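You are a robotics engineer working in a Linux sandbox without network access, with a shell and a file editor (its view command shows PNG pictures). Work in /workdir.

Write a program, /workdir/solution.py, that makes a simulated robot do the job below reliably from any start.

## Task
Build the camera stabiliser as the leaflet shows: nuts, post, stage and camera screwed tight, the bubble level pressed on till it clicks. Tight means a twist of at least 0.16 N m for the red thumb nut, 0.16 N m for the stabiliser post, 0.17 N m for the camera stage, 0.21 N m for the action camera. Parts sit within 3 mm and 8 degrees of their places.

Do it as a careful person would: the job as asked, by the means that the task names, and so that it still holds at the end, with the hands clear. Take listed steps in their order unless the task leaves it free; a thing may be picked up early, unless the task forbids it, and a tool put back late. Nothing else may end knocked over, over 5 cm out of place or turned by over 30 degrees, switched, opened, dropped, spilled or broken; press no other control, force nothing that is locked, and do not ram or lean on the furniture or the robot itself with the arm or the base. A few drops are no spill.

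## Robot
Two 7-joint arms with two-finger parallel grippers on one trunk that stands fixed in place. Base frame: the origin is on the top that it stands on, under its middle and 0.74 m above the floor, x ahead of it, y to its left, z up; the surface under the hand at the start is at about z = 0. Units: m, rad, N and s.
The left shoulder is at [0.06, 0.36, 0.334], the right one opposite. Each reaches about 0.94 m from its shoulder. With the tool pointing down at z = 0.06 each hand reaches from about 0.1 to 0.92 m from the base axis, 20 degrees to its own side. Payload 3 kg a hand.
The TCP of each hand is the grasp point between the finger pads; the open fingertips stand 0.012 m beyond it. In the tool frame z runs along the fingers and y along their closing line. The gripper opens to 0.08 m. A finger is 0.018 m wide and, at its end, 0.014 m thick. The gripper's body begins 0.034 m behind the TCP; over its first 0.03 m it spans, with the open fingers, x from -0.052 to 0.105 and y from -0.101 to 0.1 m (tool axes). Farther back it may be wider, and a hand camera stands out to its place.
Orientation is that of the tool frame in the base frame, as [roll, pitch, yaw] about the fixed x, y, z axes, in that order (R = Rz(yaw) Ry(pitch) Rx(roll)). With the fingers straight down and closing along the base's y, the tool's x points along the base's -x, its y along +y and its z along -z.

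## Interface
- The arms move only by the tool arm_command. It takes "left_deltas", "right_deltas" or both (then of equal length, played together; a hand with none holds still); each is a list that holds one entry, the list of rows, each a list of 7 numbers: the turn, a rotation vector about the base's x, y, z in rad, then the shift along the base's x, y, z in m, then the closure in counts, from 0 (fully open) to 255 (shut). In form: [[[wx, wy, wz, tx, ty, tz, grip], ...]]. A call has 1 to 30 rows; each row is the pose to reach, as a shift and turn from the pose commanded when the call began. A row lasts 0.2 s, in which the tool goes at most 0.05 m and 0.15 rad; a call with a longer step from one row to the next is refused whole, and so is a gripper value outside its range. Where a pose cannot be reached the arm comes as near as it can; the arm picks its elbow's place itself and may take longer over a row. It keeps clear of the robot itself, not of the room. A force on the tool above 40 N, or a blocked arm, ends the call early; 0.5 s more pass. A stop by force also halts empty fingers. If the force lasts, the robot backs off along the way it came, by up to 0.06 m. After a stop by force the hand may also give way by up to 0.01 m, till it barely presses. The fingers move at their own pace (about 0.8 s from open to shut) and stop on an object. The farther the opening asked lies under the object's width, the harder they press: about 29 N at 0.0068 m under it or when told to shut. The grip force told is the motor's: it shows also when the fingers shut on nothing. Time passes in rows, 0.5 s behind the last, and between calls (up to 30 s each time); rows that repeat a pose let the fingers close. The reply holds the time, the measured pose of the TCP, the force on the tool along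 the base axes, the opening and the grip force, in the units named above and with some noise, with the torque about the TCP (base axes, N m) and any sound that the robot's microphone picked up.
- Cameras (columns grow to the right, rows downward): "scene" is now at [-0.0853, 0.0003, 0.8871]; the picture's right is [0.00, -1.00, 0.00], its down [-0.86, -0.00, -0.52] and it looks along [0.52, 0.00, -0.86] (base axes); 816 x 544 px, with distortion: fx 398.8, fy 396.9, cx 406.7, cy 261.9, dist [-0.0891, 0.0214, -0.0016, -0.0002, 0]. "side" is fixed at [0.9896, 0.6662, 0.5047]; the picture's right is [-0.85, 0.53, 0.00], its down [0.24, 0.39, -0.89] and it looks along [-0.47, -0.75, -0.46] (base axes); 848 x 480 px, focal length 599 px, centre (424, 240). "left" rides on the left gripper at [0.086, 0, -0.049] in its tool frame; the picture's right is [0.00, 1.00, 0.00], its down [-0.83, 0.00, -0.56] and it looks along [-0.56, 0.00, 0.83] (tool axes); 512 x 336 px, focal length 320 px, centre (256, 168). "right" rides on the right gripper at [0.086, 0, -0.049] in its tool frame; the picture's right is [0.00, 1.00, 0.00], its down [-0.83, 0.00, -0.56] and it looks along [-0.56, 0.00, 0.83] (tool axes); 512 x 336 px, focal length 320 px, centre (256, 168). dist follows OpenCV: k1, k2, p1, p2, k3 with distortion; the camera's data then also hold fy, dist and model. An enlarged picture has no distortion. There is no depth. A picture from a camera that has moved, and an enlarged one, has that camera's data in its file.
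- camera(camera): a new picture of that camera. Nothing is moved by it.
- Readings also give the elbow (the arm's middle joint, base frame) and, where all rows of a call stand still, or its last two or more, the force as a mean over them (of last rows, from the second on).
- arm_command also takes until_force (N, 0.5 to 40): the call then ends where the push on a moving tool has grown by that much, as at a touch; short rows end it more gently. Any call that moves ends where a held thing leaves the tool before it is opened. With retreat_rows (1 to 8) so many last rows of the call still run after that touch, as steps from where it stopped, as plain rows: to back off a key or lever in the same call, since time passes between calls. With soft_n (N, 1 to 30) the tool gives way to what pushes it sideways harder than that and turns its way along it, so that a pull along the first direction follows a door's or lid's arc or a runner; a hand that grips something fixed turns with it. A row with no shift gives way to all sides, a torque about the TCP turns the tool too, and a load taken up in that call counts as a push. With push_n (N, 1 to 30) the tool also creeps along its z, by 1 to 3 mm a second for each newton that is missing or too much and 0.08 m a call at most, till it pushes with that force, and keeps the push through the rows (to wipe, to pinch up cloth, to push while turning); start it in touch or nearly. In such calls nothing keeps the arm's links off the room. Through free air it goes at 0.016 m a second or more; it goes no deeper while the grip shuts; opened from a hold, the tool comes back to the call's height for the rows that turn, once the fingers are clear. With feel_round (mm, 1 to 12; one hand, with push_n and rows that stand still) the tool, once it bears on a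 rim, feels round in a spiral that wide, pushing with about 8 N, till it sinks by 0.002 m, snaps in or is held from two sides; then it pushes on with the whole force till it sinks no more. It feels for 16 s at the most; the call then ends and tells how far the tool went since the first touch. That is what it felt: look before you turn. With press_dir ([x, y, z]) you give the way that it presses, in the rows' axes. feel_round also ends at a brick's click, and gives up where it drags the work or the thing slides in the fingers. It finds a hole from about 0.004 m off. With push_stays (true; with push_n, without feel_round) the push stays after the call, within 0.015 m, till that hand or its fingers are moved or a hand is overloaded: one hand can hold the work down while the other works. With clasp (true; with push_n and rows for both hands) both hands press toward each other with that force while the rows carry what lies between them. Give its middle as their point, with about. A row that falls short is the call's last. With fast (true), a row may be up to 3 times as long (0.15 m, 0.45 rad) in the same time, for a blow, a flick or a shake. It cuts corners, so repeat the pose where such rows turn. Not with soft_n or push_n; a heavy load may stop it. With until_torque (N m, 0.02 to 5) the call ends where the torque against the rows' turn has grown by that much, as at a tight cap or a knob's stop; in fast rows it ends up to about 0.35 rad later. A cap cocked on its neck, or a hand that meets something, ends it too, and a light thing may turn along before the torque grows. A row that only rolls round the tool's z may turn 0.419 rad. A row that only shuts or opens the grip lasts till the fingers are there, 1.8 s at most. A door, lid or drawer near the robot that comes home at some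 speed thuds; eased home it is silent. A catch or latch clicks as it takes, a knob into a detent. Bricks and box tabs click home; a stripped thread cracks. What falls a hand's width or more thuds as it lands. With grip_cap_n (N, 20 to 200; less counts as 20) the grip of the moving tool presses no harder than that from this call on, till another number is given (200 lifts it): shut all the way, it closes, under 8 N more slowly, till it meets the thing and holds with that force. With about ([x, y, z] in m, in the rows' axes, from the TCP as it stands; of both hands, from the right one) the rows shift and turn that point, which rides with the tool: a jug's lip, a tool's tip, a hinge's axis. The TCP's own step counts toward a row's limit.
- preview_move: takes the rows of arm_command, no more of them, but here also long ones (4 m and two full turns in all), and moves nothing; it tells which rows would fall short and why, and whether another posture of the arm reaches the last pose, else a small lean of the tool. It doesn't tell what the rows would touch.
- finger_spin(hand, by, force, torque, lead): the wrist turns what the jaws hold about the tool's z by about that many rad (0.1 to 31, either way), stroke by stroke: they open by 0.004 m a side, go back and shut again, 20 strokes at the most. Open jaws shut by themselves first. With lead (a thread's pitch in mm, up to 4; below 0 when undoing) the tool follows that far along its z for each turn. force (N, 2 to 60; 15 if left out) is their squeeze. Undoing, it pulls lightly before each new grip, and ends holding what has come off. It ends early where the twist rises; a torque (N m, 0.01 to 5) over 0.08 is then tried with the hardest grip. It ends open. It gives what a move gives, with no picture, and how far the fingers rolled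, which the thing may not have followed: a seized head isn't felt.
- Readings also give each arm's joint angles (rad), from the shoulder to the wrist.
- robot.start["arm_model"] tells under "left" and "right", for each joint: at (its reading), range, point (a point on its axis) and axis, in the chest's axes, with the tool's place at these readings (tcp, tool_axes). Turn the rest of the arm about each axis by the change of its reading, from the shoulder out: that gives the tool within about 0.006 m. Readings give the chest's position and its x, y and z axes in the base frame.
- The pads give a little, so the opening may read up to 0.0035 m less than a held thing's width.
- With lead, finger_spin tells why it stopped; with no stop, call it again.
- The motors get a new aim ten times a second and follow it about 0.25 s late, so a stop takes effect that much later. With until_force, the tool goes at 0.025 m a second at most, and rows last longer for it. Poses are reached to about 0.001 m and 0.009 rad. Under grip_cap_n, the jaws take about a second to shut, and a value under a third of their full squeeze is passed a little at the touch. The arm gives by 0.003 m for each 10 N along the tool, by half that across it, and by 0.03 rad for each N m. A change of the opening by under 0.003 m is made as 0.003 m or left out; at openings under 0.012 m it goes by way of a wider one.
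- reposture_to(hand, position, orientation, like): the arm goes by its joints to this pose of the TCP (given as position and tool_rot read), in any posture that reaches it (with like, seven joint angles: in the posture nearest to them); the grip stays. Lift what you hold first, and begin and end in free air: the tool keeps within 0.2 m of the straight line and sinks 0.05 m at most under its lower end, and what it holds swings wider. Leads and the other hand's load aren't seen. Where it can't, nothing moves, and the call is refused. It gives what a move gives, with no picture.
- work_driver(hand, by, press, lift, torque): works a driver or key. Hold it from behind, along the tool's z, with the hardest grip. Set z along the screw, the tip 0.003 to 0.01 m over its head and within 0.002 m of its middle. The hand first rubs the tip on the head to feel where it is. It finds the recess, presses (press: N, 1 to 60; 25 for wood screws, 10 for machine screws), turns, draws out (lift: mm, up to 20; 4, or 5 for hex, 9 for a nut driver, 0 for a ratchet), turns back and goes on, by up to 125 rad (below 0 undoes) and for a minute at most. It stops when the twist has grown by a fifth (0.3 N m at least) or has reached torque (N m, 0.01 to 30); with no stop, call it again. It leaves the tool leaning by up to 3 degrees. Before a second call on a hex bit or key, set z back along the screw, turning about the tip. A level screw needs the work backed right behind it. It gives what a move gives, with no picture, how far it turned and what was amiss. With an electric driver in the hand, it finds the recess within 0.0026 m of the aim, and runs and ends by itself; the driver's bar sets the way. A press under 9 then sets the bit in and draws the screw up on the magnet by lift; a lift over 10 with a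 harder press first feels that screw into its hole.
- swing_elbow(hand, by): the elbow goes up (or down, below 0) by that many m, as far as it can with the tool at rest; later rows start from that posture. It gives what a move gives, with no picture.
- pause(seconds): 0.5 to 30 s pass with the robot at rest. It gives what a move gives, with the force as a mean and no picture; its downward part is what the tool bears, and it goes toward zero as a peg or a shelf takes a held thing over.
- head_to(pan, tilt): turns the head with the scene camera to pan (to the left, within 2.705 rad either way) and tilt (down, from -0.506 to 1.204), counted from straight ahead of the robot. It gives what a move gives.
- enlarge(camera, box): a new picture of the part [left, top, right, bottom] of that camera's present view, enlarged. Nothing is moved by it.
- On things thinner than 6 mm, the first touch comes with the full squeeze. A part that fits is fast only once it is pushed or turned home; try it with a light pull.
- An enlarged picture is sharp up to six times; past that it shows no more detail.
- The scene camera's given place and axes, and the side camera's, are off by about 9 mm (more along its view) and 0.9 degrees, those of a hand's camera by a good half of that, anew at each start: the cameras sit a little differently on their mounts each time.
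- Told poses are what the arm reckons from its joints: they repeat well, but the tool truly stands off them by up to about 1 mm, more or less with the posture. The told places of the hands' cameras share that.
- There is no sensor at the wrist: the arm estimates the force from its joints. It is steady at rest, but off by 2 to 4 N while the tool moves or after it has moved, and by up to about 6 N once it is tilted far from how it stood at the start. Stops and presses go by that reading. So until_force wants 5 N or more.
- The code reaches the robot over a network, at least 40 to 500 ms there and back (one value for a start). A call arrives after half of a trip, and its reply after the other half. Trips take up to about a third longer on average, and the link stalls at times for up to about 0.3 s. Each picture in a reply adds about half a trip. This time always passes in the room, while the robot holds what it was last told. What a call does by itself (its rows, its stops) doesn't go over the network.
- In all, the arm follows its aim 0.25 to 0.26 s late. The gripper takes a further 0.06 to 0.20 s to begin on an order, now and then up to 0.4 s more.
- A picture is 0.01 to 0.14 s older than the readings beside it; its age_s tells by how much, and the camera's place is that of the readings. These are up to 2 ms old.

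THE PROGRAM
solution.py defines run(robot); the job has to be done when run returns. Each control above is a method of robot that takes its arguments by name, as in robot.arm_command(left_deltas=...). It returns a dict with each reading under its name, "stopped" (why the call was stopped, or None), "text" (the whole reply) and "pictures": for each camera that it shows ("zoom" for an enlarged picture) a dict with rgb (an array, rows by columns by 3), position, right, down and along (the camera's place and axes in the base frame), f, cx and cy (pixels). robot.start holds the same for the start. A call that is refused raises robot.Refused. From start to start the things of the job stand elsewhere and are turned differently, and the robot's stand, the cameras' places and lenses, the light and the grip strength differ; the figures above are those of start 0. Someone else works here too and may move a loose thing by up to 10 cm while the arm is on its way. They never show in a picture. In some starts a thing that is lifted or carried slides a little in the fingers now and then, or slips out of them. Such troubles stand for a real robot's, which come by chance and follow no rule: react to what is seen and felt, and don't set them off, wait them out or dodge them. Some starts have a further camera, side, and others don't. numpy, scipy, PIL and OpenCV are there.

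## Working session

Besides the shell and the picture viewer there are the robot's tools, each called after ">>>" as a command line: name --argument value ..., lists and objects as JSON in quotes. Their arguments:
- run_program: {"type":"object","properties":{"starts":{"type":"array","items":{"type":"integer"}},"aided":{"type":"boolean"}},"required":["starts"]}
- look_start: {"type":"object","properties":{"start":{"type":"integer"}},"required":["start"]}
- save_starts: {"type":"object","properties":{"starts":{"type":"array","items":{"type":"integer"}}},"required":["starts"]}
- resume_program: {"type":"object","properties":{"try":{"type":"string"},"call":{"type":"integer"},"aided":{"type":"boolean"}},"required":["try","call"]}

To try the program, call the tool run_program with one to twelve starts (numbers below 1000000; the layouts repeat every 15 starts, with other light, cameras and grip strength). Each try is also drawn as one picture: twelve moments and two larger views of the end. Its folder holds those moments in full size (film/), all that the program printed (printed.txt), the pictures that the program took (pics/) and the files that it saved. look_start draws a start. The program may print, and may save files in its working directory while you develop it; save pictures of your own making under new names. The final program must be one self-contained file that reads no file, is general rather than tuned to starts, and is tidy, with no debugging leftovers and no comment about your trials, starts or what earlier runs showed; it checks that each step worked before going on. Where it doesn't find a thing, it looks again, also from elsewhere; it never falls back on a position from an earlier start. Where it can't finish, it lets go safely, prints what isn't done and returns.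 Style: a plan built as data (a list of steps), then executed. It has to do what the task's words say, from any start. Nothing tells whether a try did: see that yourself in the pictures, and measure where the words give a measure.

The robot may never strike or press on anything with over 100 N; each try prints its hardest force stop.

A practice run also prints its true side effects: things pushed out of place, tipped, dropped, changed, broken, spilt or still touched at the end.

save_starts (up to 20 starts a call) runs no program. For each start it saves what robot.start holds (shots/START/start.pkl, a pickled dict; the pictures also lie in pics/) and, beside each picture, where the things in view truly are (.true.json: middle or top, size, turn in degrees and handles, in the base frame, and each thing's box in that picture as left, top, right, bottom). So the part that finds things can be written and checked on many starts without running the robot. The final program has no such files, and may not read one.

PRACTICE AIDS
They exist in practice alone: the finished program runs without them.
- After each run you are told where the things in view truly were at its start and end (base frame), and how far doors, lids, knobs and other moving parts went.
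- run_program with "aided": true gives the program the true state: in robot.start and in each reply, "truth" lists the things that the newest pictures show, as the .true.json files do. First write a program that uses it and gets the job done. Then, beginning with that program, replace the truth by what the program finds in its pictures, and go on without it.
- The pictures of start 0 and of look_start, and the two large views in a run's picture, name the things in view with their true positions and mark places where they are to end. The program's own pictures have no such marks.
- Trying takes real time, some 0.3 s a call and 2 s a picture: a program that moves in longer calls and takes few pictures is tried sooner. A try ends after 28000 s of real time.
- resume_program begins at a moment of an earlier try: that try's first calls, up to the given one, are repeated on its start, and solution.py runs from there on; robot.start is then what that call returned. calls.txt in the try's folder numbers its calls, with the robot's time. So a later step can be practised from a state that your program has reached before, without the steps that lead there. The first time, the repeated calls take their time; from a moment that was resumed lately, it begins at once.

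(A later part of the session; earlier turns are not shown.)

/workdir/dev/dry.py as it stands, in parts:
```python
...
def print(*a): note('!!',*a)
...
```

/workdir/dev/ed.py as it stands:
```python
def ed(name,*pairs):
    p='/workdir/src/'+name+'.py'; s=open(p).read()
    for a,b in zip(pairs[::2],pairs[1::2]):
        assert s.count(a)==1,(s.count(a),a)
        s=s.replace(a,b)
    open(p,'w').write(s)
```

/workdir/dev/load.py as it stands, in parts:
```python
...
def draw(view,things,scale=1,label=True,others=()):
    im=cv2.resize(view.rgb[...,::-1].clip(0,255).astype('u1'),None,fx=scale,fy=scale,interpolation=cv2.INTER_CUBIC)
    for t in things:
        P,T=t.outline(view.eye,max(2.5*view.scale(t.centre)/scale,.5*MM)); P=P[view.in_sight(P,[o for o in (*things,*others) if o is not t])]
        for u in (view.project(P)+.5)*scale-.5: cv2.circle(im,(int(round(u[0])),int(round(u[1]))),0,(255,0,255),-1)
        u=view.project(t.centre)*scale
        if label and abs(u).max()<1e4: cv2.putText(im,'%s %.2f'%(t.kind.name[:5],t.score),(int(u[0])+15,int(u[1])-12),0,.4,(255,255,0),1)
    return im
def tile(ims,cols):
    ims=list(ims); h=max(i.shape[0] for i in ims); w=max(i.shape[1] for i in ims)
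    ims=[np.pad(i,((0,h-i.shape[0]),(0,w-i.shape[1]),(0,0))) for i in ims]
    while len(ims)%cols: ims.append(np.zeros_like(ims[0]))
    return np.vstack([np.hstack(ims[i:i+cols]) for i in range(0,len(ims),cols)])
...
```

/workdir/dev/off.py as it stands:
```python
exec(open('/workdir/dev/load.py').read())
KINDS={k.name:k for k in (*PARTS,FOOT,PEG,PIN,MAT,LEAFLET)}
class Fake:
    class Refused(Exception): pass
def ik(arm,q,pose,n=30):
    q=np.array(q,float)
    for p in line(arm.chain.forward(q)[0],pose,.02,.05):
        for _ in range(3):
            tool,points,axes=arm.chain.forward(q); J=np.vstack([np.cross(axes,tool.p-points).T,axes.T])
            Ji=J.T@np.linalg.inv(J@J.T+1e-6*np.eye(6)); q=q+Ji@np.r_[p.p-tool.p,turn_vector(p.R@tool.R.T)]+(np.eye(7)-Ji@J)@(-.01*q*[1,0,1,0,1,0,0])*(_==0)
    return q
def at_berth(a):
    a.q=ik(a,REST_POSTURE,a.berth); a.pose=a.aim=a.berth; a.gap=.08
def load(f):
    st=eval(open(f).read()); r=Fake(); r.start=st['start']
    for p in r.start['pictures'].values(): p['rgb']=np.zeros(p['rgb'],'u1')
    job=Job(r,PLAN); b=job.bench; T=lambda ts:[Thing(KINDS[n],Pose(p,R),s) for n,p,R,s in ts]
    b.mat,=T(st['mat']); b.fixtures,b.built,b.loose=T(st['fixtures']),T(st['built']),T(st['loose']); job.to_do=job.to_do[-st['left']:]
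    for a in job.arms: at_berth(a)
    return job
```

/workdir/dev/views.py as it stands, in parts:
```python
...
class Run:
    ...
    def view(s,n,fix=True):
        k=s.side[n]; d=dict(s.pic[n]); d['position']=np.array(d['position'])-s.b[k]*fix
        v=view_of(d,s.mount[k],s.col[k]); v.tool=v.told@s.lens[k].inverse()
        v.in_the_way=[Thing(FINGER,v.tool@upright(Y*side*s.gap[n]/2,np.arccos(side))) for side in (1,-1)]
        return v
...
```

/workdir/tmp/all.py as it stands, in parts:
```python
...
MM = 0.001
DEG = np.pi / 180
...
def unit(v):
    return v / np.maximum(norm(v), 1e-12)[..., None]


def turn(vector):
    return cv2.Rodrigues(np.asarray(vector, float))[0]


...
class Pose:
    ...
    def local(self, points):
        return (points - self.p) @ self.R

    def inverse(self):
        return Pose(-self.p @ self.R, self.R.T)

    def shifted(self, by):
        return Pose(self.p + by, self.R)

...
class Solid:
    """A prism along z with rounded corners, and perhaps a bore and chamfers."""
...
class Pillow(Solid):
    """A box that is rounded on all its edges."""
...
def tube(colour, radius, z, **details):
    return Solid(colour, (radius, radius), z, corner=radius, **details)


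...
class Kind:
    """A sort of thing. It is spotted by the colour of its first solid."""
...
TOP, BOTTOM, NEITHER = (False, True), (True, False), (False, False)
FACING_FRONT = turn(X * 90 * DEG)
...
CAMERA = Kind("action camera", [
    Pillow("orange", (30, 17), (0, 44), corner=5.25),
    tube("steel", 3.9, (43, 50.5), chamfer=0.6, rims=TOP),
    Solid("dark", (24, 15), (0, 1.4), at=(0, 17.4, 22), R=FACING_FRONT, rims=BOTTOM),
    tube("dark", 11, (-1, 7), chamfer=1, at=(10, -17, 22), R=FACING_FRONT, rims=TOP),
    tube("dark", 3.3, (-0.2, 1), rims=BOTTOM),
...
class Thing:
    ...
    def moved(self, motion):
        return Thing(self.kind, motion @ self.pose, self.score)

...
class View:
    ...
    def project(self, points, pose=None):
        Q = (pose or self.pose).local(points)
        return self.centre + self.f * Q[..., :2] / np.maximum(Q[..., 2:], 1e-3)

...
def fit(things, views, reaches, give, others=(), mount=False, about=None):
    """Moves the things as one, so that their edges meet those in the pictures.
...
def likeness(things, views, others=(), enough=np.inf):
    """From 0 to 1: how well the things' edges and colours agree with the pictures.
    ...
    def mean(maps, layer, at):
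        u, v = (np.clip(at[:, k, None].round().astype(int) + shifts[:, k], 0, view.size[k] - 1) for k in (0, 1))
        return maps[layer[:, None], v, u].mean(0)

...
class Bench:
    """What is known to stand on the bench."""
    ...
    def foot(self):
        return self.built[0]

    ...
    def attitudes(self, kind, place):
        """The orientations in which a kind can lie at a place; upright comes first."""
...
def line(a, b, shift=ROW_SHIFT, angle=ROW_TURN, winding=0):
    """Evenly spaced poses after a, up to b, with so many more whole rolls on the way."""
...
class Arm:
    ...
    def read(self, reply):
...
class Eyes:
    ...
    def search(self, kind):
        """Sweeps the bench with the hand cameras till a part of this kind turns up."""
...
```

```bash
cd /workdir; grep -n "action camera" runs/02[013]_*/log.txt | grep -E "^\S+ +[0-9]+ +[0-9.]+ +action camera.*s0" | grep -v "s0\.[0-4]" | awk -F: '{print $1,$3}' | sed 's/  */ /g' | cut -c6-170 | awk '{k=$1; c[k]++; if ($2>100) print}' | head -50
```

```text
020_start15/log.txt 279 497.6 action camera [526. 276.3 35.4] yaw 89.8 tilt 90.8 s0.60 | err [ 0.1 3.2 -0.1] true yaw 89.0 tilt 90
020_start15/log.txt 461 868.7 action camera [526. 276.3 35.4] yaw 89.8 tilt 90.8 s0.60 | err [ 0.1 3.2 -0.1] true yaw 89.0 tilt 90
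020_start15/log.txt 470 884.0 action camera [526. 276.3 35.4] yaw 89.8 tilt 90.8 s0.60 | err [ 0.1 3.2 -0.1] true yaw 89.0 tilt 90
020_start15/log.txt 479 898.4 action camera [526. 276.3 35.4] yaw 89.8 tilt 90.8 s0.60 | err [ 0.1 3.2 -0.1] true yaw 89.0 tilt 90
020_start15/log.txt 488 912.8 action camera [526. 276.3 35.4] yaw 89.8 tilt 90.8 s0.60 | err [ 0.1 3.2 -0.1] true yaw 89.0 tilt 90
020_start16/log.txt 102 172.0 action camera [328.9 142.8 38.6] yaw 58.6 tilt 90.6 s0.65 | err [ 2.9 -3. 3.1] true yaw -121.0 tilt 90
020_start16/log.txt 133 226.2 action camera [328.9 142.8 38.6] yaw 58.6 tilt 90.6 s0.65 | err [ 2.9 -3. 3.1] true yaw -121.0 tilt 90
020_start16/log.txt 143 251.5 action camera [328.9 142.8 38.6] yaw 58.6 tilt 90.6 s0.65 | err [ 2.9 -3. 3.1] true yaw -121.0 tilt 90
020_start16/log.txt 153 276.4 action camera [328.9 142.8 38.6] yaw 58.6 tilt 90.6 s0.65 | err [ 2.9 -3. 3.1] true yaw -121.0 tilt 90
020_start16/log.txt 161 297.6 action camera [328.9 142.8 38.6] yaw 58.6 tilt 90.6 s0.65 | err [ 2.9 -3. 3.1] true yaw -121.0 tilt 90
020_start16/log.txt 176 342.8 action camera [328.9 142.8 38.6] yaw 58.6 tilt 90.6 s0.65 | err [ 2.9 -3. 3.1] true yaw -121.0 tilt 90
020_start16/log.txt 262 504.7 action camera [328.9 142.8 38.6] yaw 58.6 tilt 90.6 s0.65 | err [ 2.9 -3. 3.1] true yaw -121.0 tilt 90
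020_start16/log.txt 275 543.9 action camera [328.9 142.8 38.6] yaw 58.6 tilt 90.6 s0.65 | err [ 2.9 -3. 3.1] true yaw -121.0 tilt 90
020_start16/log.txt 288 582.5 action camera [328.9 142.8 38.6] yaw 58.6 tilt 90.6 s0.65 | err [ 2.9 -3. 3.1] true yaw -121.0 tilt 90
020_start16/log.txt 301 621.4 action camera [328.9 142.8 38.6] yaw 58.6 tilt 90.6 s0.65 | err [ 2.9 -3. 3.1] true yaw -121.0 tilt 90
020_start16/log.txt 314 660.9 action camera [328.9 142.8 38.6] yaw 58.6 tilt 90.6 s0.65 | err [ 2.9 -3. 3.1] true yaw -121.0 tilt 90
020_start18/log.txt 444 827.5 action camera [486.3 240.2 35.1] yaw 101.6 tilt 89.9 s0.51 | err [-0.2 -0. -0.1] true yaw 102.0 tilt 90
020_start18/log.txt 461 875.9 action camera [486.3 240.2 35.1] yaw 101.6 tilt 89.9 s0.51 | err [-0.2 -0. -0.1] true yaw 102.0 tilt 90
020_start18/log.txt 478 922.7 action camera [486.3 240.2 35.1] yaw 101.6 tilt 89.9 s0.51 | err [-0.2 -0. -0.1] true yaw 102.0 tilt 90
020_start18/log.txt 495 968.6 action camera [486.3 240.2 35.1] yaw 101.6 tilt 89.9 s0.51 | err [-0.2 -0. -0.1] true yaw 102.0 tilt 90
020_start18/log.txt 542 1068.5 action camera [486.3 240.2 35.1] yaw 101.6 tilt 89.9 s0.51 | err [-0.2 -0. -0.1] true yaw 102.0 tilt 90
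020_start19/log.txt 213 350.2 action camera [515.6 183. 34.7] yaw 35.9 tilt 88.0 s0.66 | err [-1.2 1.9 0.3] true yaw 36.0 tilt 88
020_start19/log.txt 456 826.7 action camera [515.6 183. 34.7] yaw 35.9 tilt 88.0 s0.66 | err [-1.2 1.9 0.3] true yaw 36.0 tilt 88
020_start19/log.txt 464 840.8 action camera [515.6 183. 34.7] yaw 35.9 tilt 88.0 s0.66 | err [-1.2 1.9 0.3] true yaw 36.0 tilt 88
020_start19/log.txt 473 853.0 action camera [515.6 183. 34.7] yaw 35.9 tilt 88.0 s0.66 | err [-1.2 1.9 0.3] true yaw 36.0 tilt 88
020_start19/log.txt 476 853.0 action camera [515.6 183. 34.7] yaw 35.9 tilt 88.0 s0.66 | err [-1.2 1.9 0.3] true yaw 36.0 tilt 88
020_start19/log.txt 506 924.4 action camera [515.6 183. 34.7] yaw 35.9 tilt 88.0 s0.66 | err [-1.2 1.9 0.3] true yaw 36.0 tilt 88
020_start19/log.txt 513 933.9 action camera [515.6 183. 34.7] yaw 35.9 tilt 88.0 s0.66 | err [-1.2 1.9 0.3] true yaw 36.0 tilt 88
020_start19/log.txt 516 933.9 action camera [515.6 183. 34.7] yaw 35.9 tilt 88.0 s0.66 | err [-1.2 1.9 0.3] true yaw 36.0 tilt 88
020_start19/log.txt 532 979.8 action camera [515.6 183. 34.7] yaw 35.9 tilt 88.0 s0.66 | err [-1.2 1.9 0.3] true yaw 36.0 tilt 88
020_start19/log.txt 541 992.5 action camera [515.6 183. 34.7] yaw 35.9 tilt 88.0 s0.66 | err [-1.2 1.9 0.3] true yaw 36.0 tilt 88
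020_start19/log.txt 544 992.5 action camera [515.6 183. 34.7] yaw 35.9 tilt 88.0 s0.66 | err [-1.2 1.9 0.3] true yaw 36.0 tilt 88
020_start19/log.txt 574 1066.9 action camera [515.6 183. 34.7] yaw 35.9 tilt 88.0 s0.66 | err [-1.2 1.9 0.3] true yaw 36.0 tilt 88
020_start21/log.txt 128 217.7 action camera [321.9 201.1 25.8] yaw 1.2 tilt 89.4 s0.61 | err [-1.5 1.9 -2. ] true yaw 0.0 tilt 90
020_start21/log.txt 467 879.7 action camera [321.9 201.1 25.8] yaw 1.2 tilt 89.4 s0.61 | err [-0.5 1.9 -2. ] true yaw 0.0 tilt 90
020_start21/log.txt 486 913.3 action camera [321.9 201.1 25.8] yaw 1.2 tilt 89.4 s0.61 | err [-0.5 1.9 -2. ] true yaw 0.0 tilt 90
020_start21/log.txt 512 971.5 action camera [321.9 201.1 25.8] yaw 1.2 tilt 89.4 s0.61 | err [-0.5 1.9 -2. ] true yaw 0.0 tilt 90
020_start21/log.txt 535 1015.4 action camera [321.9 201.1 25.8] yaw 1.2 tilt 89.4 s0.61 | err [-0.5 1.9 -2. ] true yaw 0.0 tilt 90
020_start21/log.txt 558 1060.8 action camera [321.9 201.1 25.8] yaw 1.2 tilt 89.4 s0.61 | err [-0.5 1.9 -2. ] true yaw 0.0 tilt 90
020_start22/log.txt 258 524.6 action camera [543.4 265.7 35.8] yaw 137.7 tilt 90.1 s0.62 | err [ 0.9 -0.2 0.5] true yaw 139.0 tilt 90
020_start22/log.txt 272 557.2 action camera [543.4 265.7 35.8] yaw 137.7 tilt 90.1 s0.62 | err [ 0.9 -0.2 0.5] true yaw 139.0 tilt 90
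020_start22/log.txt 286 586.6 action camera [543.4 265.7 35.8] yaw 137.7 tilt 90.1 s0.62 | err [ 0.9 -0.2 0.5] true yaw 139.0 tilt 90
020_start22/log.txt 300 618.3 action camera [543.4 265.7 35.8] yaw 137.7 tilt 90.1 s0.62 | err [ 0.9 -0.2 0.5] true yaw 139.0 tilt 90
020_start22/log.txt 314 650.6 action camera [543.4 265.7 35.8] yaw 137.7 tilt 90.1 s0.62 | err [ 0.9 -0.2 0.5] true yaw 139.0 tilt 90
020_start23/log.txt 104 209.4 action camera [379.1 34.8 34.5] yaw -43.6 tilt 87.4 s0.65 | err [-3.1 1.2 0.4] true yaw -44.0 tilt 88
020_start23/log.txt 180 371.6 action camera [379.1 34.8 34.5] yaw -43.6 tilt 87.4 s0.65 | err [-3.1 1.2 0.4] true yaw -44.0 tilt 88
020_start23/log.txt 197 420.8 action camera [379.1 34.8 34.5] yaw -43.6 tilt 87.4 s0.65 | err [-3.1 1.2 0.4] true yaw -44.0 tilt 88
020_start23/log.txt 214 466.9 action camera [379.1 34.8 34.5] yaw -43.6 tilt 87.4 s0.65 | err [-3.1 1.2 0.4] true yaw -44.0 tilt 88
020_start23/log.txt 231 514.4 action camera [379.1 34.8 34.5] yaw -43.6 tilt 87.4 s0.65 | err [-3.1 1.2 0.4] true yaw -44.0 tilt 88
020_start23/log.txt 248 561.8 action camera [379.1 34.8 34.5] yaw -43.6 tilt 87.4 s0.65 | err [-3.1 1.2 0.4] true yaw -44.0 tilt 88
```

```bash
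cd /workdir; cat > tmp/cm.py <<'E'
exec(open('/workdir/dev/views.py').read())
np.set_printoptions(precision=2)
sets=[]
for run in sorted(glob.glob('runs/023_*')):
    r=Run(run[5:])
    for i,l in enumerate(r.log):
        if '> examine' in l and 'action camera' in l:
            a=int(l.split()[0])
            for m in r.log[i+1:i+12]:
                g=re.match(r' *(\d+) +\S+ +action camera \[(.*?)\] yaw (\S+) tilt (\S+) s(\S+)',m)
                if g:
                    ns=[n for n in r.pic if a<n<=int(g[1])]
                    V=[r.view(n,False) for n in ns]; p=np.array(g[2].split(),float)*MM
                    best=None
                    for R in Bench.attitudes(None,CAMERA,p):
                        if abs(Pose(R=R).tilt/DEG-float(g[4]))<12:
                            t=Thing(CAMERA,Pose(p,R)); t.score=likeness([t],V)
                            if not best or t.score>best[0].score*0.7: 
                                fit([t],V,(4,3,2,1.5,1),(4,4,4,8,8,8)); t.score=likeness([t],V)
                                if not best or t.score>best[0].score: best=(t,)
                    t=best[0]; print(run,ns,'%.2f'%t.score,g[5],[round(float(unit(t.pose.local(v.eye)-CAMERA.centre)[1]),2) for v in V],flush=True)
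                    sets.append((run[5:],ns,t.pose.p,t.pose.R,t.score)); break
pickle.dump(sets,open('tmp/camsets.pkl','wb'))
E
timeout 560 python tmp/cm.py
```

```text
runs/023_start30 [310, 312] 0.60 0.60 [0.79, 0.93]
runs/023_start30 [329, 331] 0.53 0.53 [0.13, 0.53]
runs/023_start31 [286, 288] 0.33 0.64 [0.8, 0.85]
runs/023_start31 [305, 307] 0.64 0.64 [0.94, 0.83]
runs/023_start31 [322, 324] 0.67 0.67 [0.69, 0.8]
runs/023_start31 [339, 341] 0.59 0.59 [-0.41, 0.34]
runs/023_start31 [351, 353] 0.40 0.58 [0.46, -0.29]
runs/023_start35 [416, 419] 0.71 0.73 [0.96, 0.51]
runs/023_start35 [434, 436] 0.69 0.67 [0.69, 0.81]
runs/023_start35 [451, 453] 0.62 0.61 [0.45, 0.35]
runs/023_start36 [277, 280] 0.21 0.70 [0.8, 0.81]
runs/023_start36 [284, 287] 0.60 0.61 [0.96, 0.89]
runs/023_start36 [303, 305] 0.70 0.69 [0.82, 0.95]
runs/023_start36 [320, 322] 0.63 0.63 [0.36, -0.4]
runs/023_start38 [376, 378] 0.80 0.81 [0.87, 0.9]
runs/023_start38 [396, 398] 0.73 0.73 [0.9, 0.88]
runs/023_start38 [413, 415] 0.65 0.64 [0.85, 0.68]
runs/023_start38 [430, 432] 0.66 0.66 [0.07, 0.57]
runs/023_start39 [458, 460] 0.21 0.72 [0.88, 0.75]
runs/023_start39 [477, 479] 0.75 0.76 [0.9, 0.89]
runs/023_start39 [494, 496] 0.43 0.58 [0.58, 0.04]
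runs/023_start42 [285, 287] 0.70 0.70 [0.93, 0.87]
runs/023_start42 [303, 305] 0.66 0.65 [0.74, 0.92]
runs/023_start42 [321, 323] 0.61 0.61 [0.38, -0.39]
runs/023_start44 [260, 262] 0.59 0.59 [0.76, 0.7]
runs/023_start44 [277, 279] 0.63 0.63 [0.54, -0.08]
runs/023_start44 [289, 291] 0.62 0.62 [0.54, -0.09]
```

```bash
cd /workdir; cat > tmp/cm2.py <<'E'
exec(open('/workdir/dev/views.py').read())
sets=pickle.load(open('tmp/camsets.pkl','rb')); ims=[]
def rect(v,pose,y):
    xs,zs=np.meshgrid(np.arange(-36,36,.2),np.arange(52,-4,-.2)); P=pose(np.stack([xs,y+0*xs,zs],-1)*MM)
    im=cv2.remap((v.rgb[...,::-1]*1.6).clip(0,255).astype('u1'),v.project(P).astype('f4'),None,cv2.INTER_CUBIC)
    for x in range(-30,31,10): cv2.line(im,(int((x+36)*5),0),(int((x+36)*5),279),(0,255,255),1) if 0 else [cv2.circle(im,(int((x+36)*5),int((52-z)*5)),1,(0,255,255),-1) for z in range(0,51,10)]
    return im
for run,ns,p,R,s in sets:
    if (run[-2:],ns[0]) in (('31',339),('36',320),('42',321)):
        r=Run(run)
        for n in ns:
            v=r.view(n,False); pose=Pose(p,R)
            if pose.local(v.eye)[1]<0: ims+=[rect(v,pose,-17),rect(v,pose,-24),draw(v,[Thing(CAMERA,pose)])]
cv2.imwrite('tmp/m.jpg',tile(ims,3))
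E
python tmp/cm2.py
```

```text
(no output)
```

View /workdir/tmp/m.jpg

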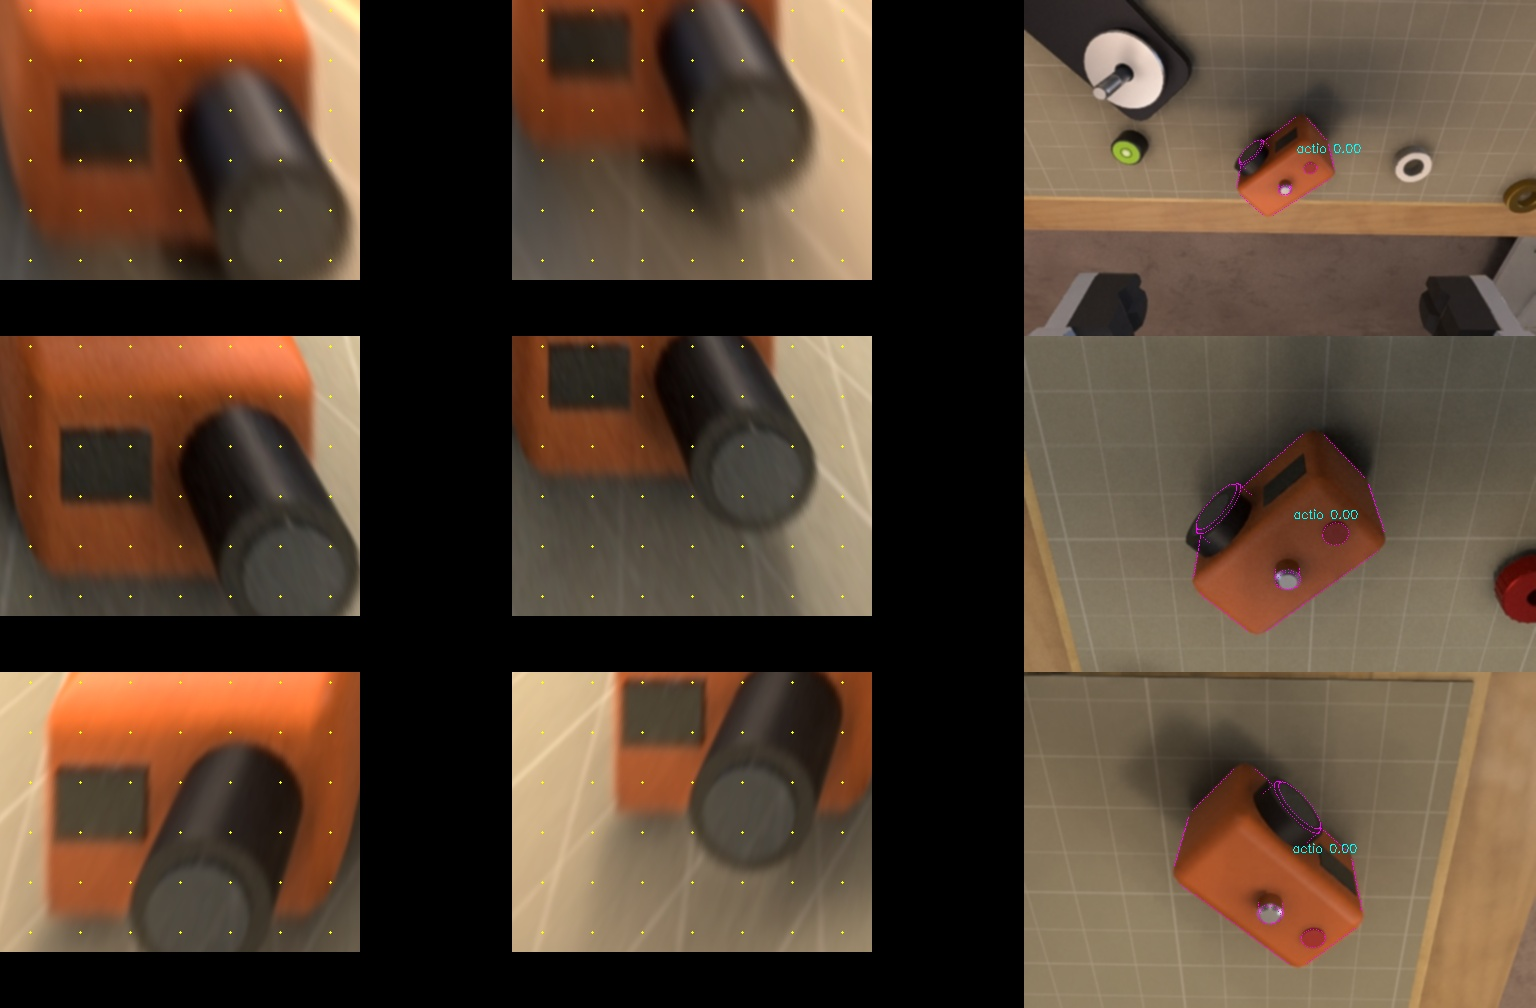

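```bash
cd /workdir; cp -r src tmp/src_1240; cat dev/ed.py; cat > tmp/e1.py <<'E'
import sys; sys.path.insert(0,'/workdir/dev'); from ed import ed
ed('b_parts','''    tube("dark", 11, (-1, 7), chamfer=1, at=(10, -17, 22), R=FACING_FRONT, rims=TOP),
''','''    tube("dark", 12.2, (0, 7), at=(12, -17, 26), R=FACING_FRONT),
    Solid("dark", (9, 7), (-1, 0.4), at=(-15, -17, 26), R=FACING_FRONT, rims=TOP),
''','(100, 29), (3, 11.7)','(100, 29), (2.4, 11.1)')
E
python tmp/e1.py
cat > tmp/cm3.py <<'E'
exec(open('/workdir/dev/views.py').read())
np.set_printoptions(precision=1)
ims=[]
for run in sorted(glob.glob('runs/023_*')):
    r=Run(run[5:]); known=None; on=False; c=0
    for l in r.log:
        if 'STEP' in l: on='the camera' in l
        m=re.search(r' grasp .* load \[(.*?)\] yaw (\S+) tilt (\S+)',l)
        if on and m: known=(np.array(m[1].split(),float)*MM,float(m[2]),float(m[3]))
        if on and 'likeness measure_load' in l and known and known[2]>177 and c<3:
            c+=1
            n=int(l.split()[0]); v=r.view(n,False); v.tool=v.tool.shifted(0*Z)
            t=Thing(CAMERA,v.tool@Pose(known[0],turn(Z*known[1]*DEG)@turn(X*np.pi)))
            if (t.pose.R[:,0]@v.tool.R[:,1])*np.sin(known[1]*DEG)<0: print('?')
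            fit([t],[v],(5,3,2,1.5,1),(2,2,2,4,4,4)); t.score=likeness([t],[v]); L_=t.moved(v.tool.inverse()).pose
            print(run[-2:],n,l.split()[4],'%.2f'%t.score,'known',known[0]*1000,known[1],'fit',L_.p*1000,'%.1f'%(L_.yaw/DEG),L_.axis/DEG)
            if c==2: ims.append(draw(v,[t]))
cv2.imwrite('tmp/m.jpg',tile(ims,3))
E
python tmp/cm3.py
```

```text
def ed(name,*pairs):
    p='/workdir/src/'+name+'.py'; s=open(p).read()
    for a,b in zip(pairs[::2],pairs[1::2]):
        assert s.count(a)==1,(s.count(a),a)
        s=s.replace(a,b)
    open(p,'w').write(s)
30 337 0.47 0.75 known [ 0.2  0.  30. ] 89.7 fit [ 1.  -0.4 28.6] 90.2 [ -0.7   0.1 -57.3]
30 341 0.84 0.81 known [ 0.2  0.  30. ] 89.7 fit [ 0.7 -0.5 28.5] 90.2 [ -0.1   0.2 -57.3]
31 359 0.44 0.84 known [ 0.5  0.  30.2] 90.0 fit [ 0.4 -0.3 29.6] 89.3 [ -0.2  -0.  -57.3]
31 363 0.88 0.86 known [ 0.5  0.  30.2] 90.0 fit [ 0.5 -0.3 29.9] 89.3 [ -0.5   0.1 -57.3]
31 365 0.88 0.85 known [ 0.5  0.  30.2] 90.0 fit [ 0.5 -0.2 29.8] 89.3 [ -0.5  -0.  -57.3]
35 459 0.54 0.77 known [ 0.8 -0.  29.8] 90.2 fit [ 2.2 -0.2 28.9] 89.9 [ -1.    0.1 -57.3]
35 463 0.81 0.82 known [ 0.8 -0.  29.8] 90.2 fit [ 2.1 -0.2 28.8] 90.0 [ -0.7   0.2 -57.3]
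35 465 0.82 0.81 known [ 0.8 -0.  29.8] 90.2 fit [ 2.1 -0.2 28.8] 90.0 [ -0.7   0.2 -57.3]
36 328 0.16 0.71 known [-0.  -0.  30.3] -90.1 fit [ 1.2  0.4 29. ] -89.1 [ -0.4  -1.4 -57.3]
36 332 0.43 0.67 known [-0.  -0.  30.3] -90.1 fit [ 1.4  0.3 29.2] -89.1 [ -0.8  -1.2 -57.3]
36 334 0.44 0.69 known [-0.  -0.  30.3] -90.1 fit [ 1.3  0.4 29.3] -89.1 [ -0.8  -1.3 -57.3]
38 438 0.19 0.65 known [ 0.8  0.  30.6] -89.8 fit [ 3.4  0.4 29.4] -88.9 [ -1.5  -1.2 -57.3]
38 442 0.40 0.64 known [ 0.8  0.  30.6] -89.8 fit [ 3.4  0.6 29.2] -89.3 [ -1.2  -1.2 -57.3]
38 444 0.41 0.63 known [ 0.8  0.  30.6] -89.8 fit [ 3.3  0.5 29.3] -89.2 [ -1.3  -1.2 -57.3]
39 502 0.25 0.58 known [ 0.2  0.  30.1] -90.4 fit [ 1.1  0.5 28.6] -88.5 [ -1.2  -1.4 -57.3]
39 506 0.22 0.59 known [ 0.2  0.  30.1] -90.4 fit [ 0.8  0.1 28.7] -88.7 [ -0.8  -0.5 -57.3]
39 511 0.26 0.65 known [ 0.2  0.  30.1] -90.4 fit [ 0.1  0.6 29.5] -89.5 [  0.3  -1.3 -57.3]
42 329 0.17 0.69 known [-0.1  0.  29.7] -90.0 fit [ 1.2  0.6 28.5] -88.7 [ -0.9  -1.3 -57.3]
42 333 0.45 0.69 known [-0.1  0.  29.7] -90.0 fit [ 1.1  0.8 28.6] -89.1 [ -0.9  -1.4 -57.3]
42 337 0.46 0.69 known [-0.1  0.  29.7] -90.0 fit [ 0.9  0.7 28.5] -89.1 [ -0.6  -1.3 -57.3]
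44 297 0.30 0.69 known [-0.1  0.  29.5] -89.9 fit [ 1.2  0.3 27.6] -88.1 [  0.4  -0.6 -57.3]
44 301 0.36 0.67 known [-0.1  0.  29.5] -89.9 fit [ 1.5  0.5 28. ] -88.5 [ -0.5  -0.8 -57.3]
44 303 0.41 0.64 known [-0.1  0.  29.5] -89.9 fit [ 1.5  0.7 27.9] -88.5 [ -0.5  -1.2 -57.3]
```

View /workdir/tmp/m.jpg

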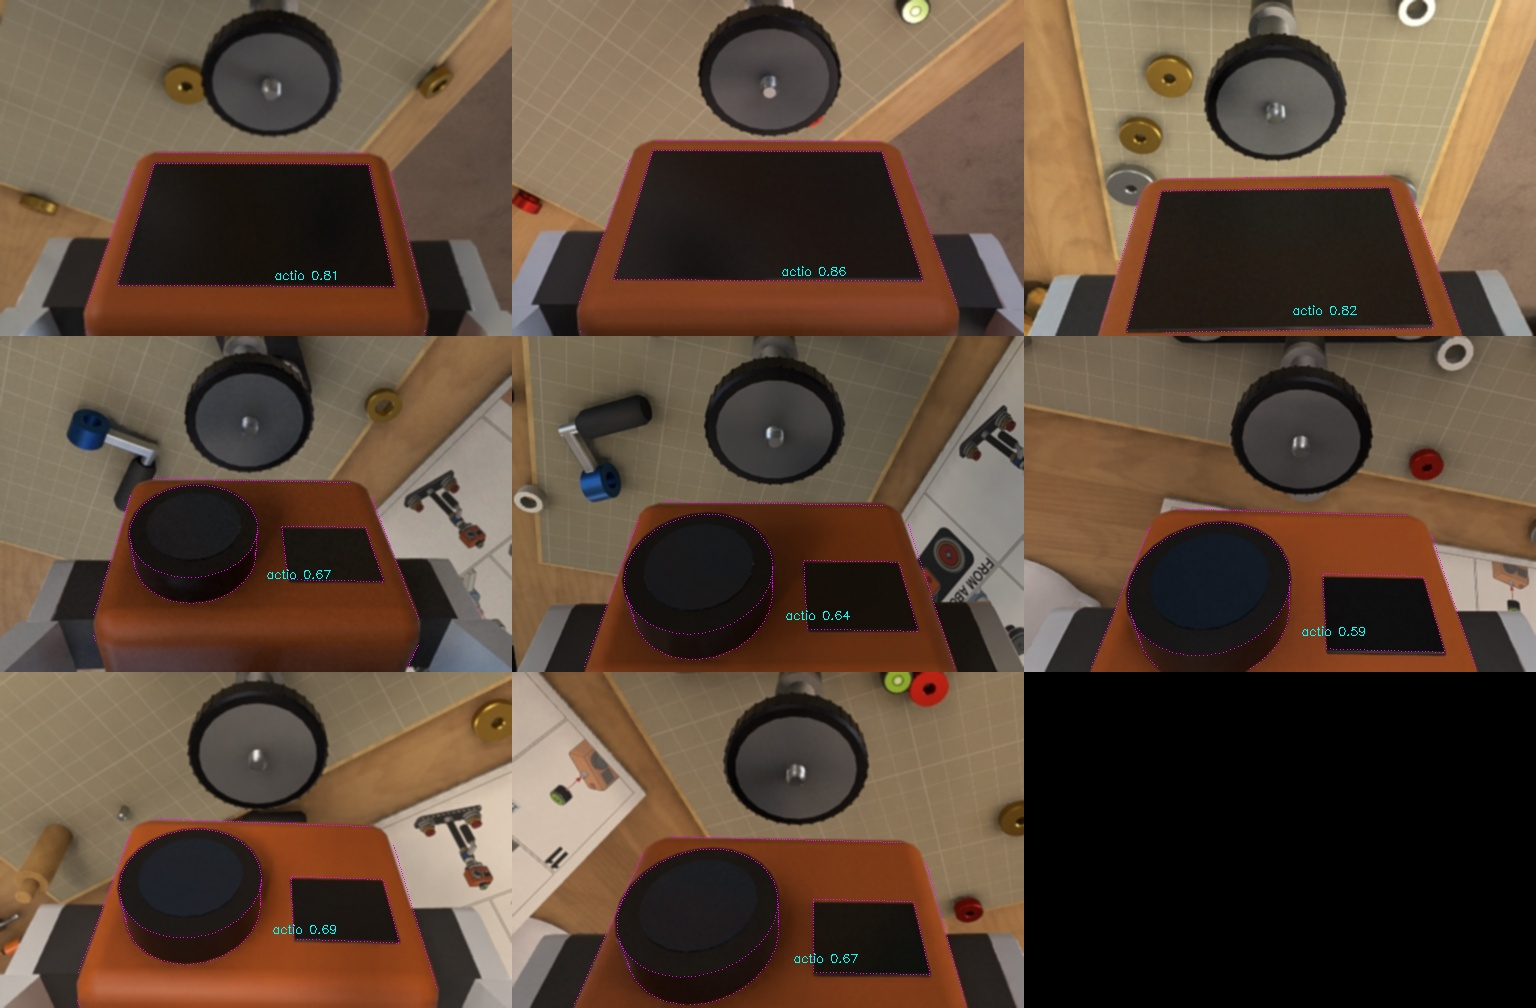

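```bash
cd /workdir; cat > tmp/cm4.py <<'E'
exec(open('/workdir/dev/views.py').read())
np.set_printoptions(precision=1)
def K(lr=12.2,ll=7,lx=12,lz=26,sx=-15,sz=26,hx=9,hz=7,st=.4,hy=17,c=5.25,bx=30):
    S=CAMERA.solids
    return Kind('action camera',[Pillow("orange",(bx,hy),(0,44),corner=c),S[1],S[2],tube("dark",lr,(0,ll),at=(lx,-17,lz),R=FACING_FRONT),Solid("dark",(hx,hz),(-1,st),at=(sx,-17,sz),R=FACING_FRONT,rims=TOP),*S[5:]],round=False)
D=[]
for run,n in (('36',332),('38',442),('39',506),('42',333),('44',301)):
    r=Run('023_start'+run); v=r.view(n,False); t=Thing(CAMERA,v.tool@Pose((.001,0,.029),turn(-Z*np.pi/2)@turn(X*np.pi)))
    fit([t],[v],(5,3,2,1.5,1),(2,2,2,4,4,4)); D.append((t.pose,[v]))
for run,ns,p,R,s in pickle.load(open('tmp/camsets.pkl','rb')):
    if (run[-2:],ns[0]) in (('31',339),('36',320),('42',321)): r=Run(run); D.append((Pose(p,R),[r.view(n,False) for n in ns]))
def score(P,show=False):
    k=K(**P); s=[]
    for pose,V in D:
        t=Thing(k,pose); fit([t],V,(2,1,1),(2,2,2,4,4,4)); s.append(likeness([t],V))
        if show and len(V)==1: L_=t.moved(V[0].tool.inverse()).pose; print('  %.2f'%s[-1],L_.p*1000,'%.1f'%(L_.yaw/DEG),L_.axis/DEG)
    return np.mean(s)
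P=dict(lr=12.2,ll=7,lx=12,lz=26,sx=-15,sz=26,hx=9,hz=7,st=.4,c=5.25); best=score(P)
for step in (.4,.2):
    for k in P:
        for d in (step,-step):
            while True:
                Q={**P,k:P[k]+d}; s=score(Q)
                if s>best+.001: P,best=Q,s
                else: break
    print(best,{k:round(v,2) for k,v in P.items()},flush=True)
score(P,True)
E
timeout 570 python tmp/cm4.py
```

```text
0.7472904930849285 {'lr': 12.2, 'll': 7.4, 'lx': 12, 'lz': 25.6, 'sx': -15, 'sz': 26.8, 'hx': 9, 'hz': 7, 'st': 0.4, 'c': 5.25}
0.7886516918269292 {'lr': 12.4, 'll': 7.0, 'lx': 12.2, 'lz': 25.6, 'sx': -15, 'sz': 26.8, 'hx': 9, 'hz': 7, 'st': 0.2, 'c': 5.25}
  0.87 [ 1.2 -0.1 29.4] -89.2 [ -0.6   0.1 -57.3]
  0.86 [ 3.1 -0.2 29.5] -89.2 [ -1.1   0.4 -57.3]
  0.74 [ 0.8 -0.3 28.9] -88.7 [ -1.    0.4 -57.3]
  0.84 [ 0.8  0.  28.9] -89.0 [ -0.7   0.3 -57.3]
  0.84 [ 1.3 -0.1 28.2] -88.4 [ -0.5   0.5 -57.3]
```

```bash
cd /workdir; cat > tmp/yw.py <<'E'
import re,glob,sys
w=lambda a:(a+180)%360-180
for f in sorted(glob.glob('runs/02[03]_*/log.txt')):
    ent=None;fy=None;out=[];tot=0;last=None;tw=[];act=False
    for l in open(f):
        m=re.search(r'likeness measure_load \S+ (.*?) \[.*true yaw (\S+)',l)
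        if m: ent=(m[1],float(m[2]))
        m=re.search(r' tip .* foot \[.*?\] yaw (\S+)',l)
        if m: fy=float(m[1])
        if '> turn_tight' in l and not act: act=True; e=(ent,fy); tot=0; tw=[]
        m=re.search(r'\. \w .* g(\d+) .* yaw (\S+) tilt',l)
        if m:
            if act and m[1]=='255' and last is not None: d=w(float(m[2])-last); tot+=d-360*(d>15)
            last=float(m[2])
        m=re.search(r'twist (\S+)',l)
        if m and float(m[1])>.09: tw.append(m[1])
        m=re.search(r'height (\S+) True (.*?) \[.*?true yaw (\S+) .*foot.*true yaw (\S+)',l)
        if m and act:
            act=False; F=float(m[4])%180
            out.append('%s: in %d end %d (foot %d>%d) rolled %d %s'%(m[2].split()[-1],w(e[0][1]-e[1]),w(float(m[3])-F),e[1],F,tot,','.join(tw[-4:])))
    if out: print(f[5:-8]); print('   '+'\n   '.join(out))
E
python tmp/yw.py
```

```text
023_start30
   post: in -26 end -24 (foot 90>37) rolled -1506 0.27,0.12,0.20,0.28
   post: in -26 end -26 (foot 90>34) rolled -59 0.29,0.29
   stage: in 17 end 23 (foot 34>29) rolled -1081 0.28,0.27
   camera: in 0 end -1 (foot 29>29) rolled -1083 0.33,0.35
   camera: in 0 end -4 (foot 29>26) rolled -5 0.50,0.52
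   camera: in 0 end -4 (foot 29>19) rolled -6 0.21,0.48,0.41
   camera: in 0 end -4 (foot 29>14) rolled -5 0.30,0.31
   camera: in 0 end -4 (foot 29>8) rolled -6 0.16,0.46,0.62
   camera: in 0 end 176 (foot 29>178) rolled -10 0.18,0.14,0.50,0.44
   camera: in 0 end 176 (foot 29>172) rolled -6 0.41,0.25
   camera: in 0 end 176 (foot 29>166) rolled -6 0.19,0.44,0.48
023_start31
   post: in 155 end 163 (foot 90>42) rolled -1493 0.14,0.26,0.29
   post: in 155 end 160 (foot 90>42) rolled -15 0.28,0.21
   stage: in 15 end 25 (foot 43>41) rolled -1074 0.23,0.24
   level: in 0 end -143 (foot 41>9) rolled -1159 0.60,0.38,0.59,0.63
023_start35
   post: in -59 end -59 (foot 90>10) rolled -1529 0.35,0.34
   post: in -59 end -57 (foot 90>9) rolled -8 0.16,0.28,0.27
   stage: in 139 end 143 (foot 9>4) rolled -1083 0.22,0.29
   camera: in 1 end 36 (foot 3>3) rolled -1408 0.31,0.32
023_start36
   post: in 152 end 163 (foot 90>33) rolled -1495 0.20,0.16,0.19,0.23
   post: in 152 end 155 (foot 90>33) rolled -11 0.39,0.28
   stage: in 120 end -58 (foot 32>134) rolled -1158 0.29,0.50
   level: in -1 end -22 (foot 25>82) rolled -1457 0.43,0.51,0.53,0.37
023_start38
   post: in -41 end -35 (foot 90>34) rolled -1491 0.26,0.33
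   post: in -41 end -41 (foot 90>33) rolled -6 0.24,0.29
   stage: in -63 end -56 (foot 33>17) rolled -1124 0.20,0.34,0.23
   level: in -2 end 102 (foot 17>16) rolled -1109 0.30,0.30,0.27,0.25
023_start39
   post: in -23 end 156 (foot 90>107) rolled -1888 0.12,0.16,0.29,0.31
   stage: in -44 end -36 (foot 107>103) rolled -1077 0.17,0.33,0.24
023_start42
   post: in -25 end -9 (foot 89>61) rolled -1462 0.10,0.18,0.21,0.23
   post: in -25 end -16 (foot 89>60) rolled -13 0.23,0.27
   stage: in 29 end 28 (foot 60>59) rolled -1085 0.27,0.32
   camera: in -3 end -1 (foot 59>64) rolled -1076 0.35,0.17,0.50,0.25
023_start44
   post: in 150 end 155 (foot 90>88) rolled -1439 0.26,0.27
   stage: in 178 end 8 (foot 88>164) rolled -1175 0.20,0.23
   stage: in 178 end 0 (foot 88>164) rolled -8 0.31,0.36
```

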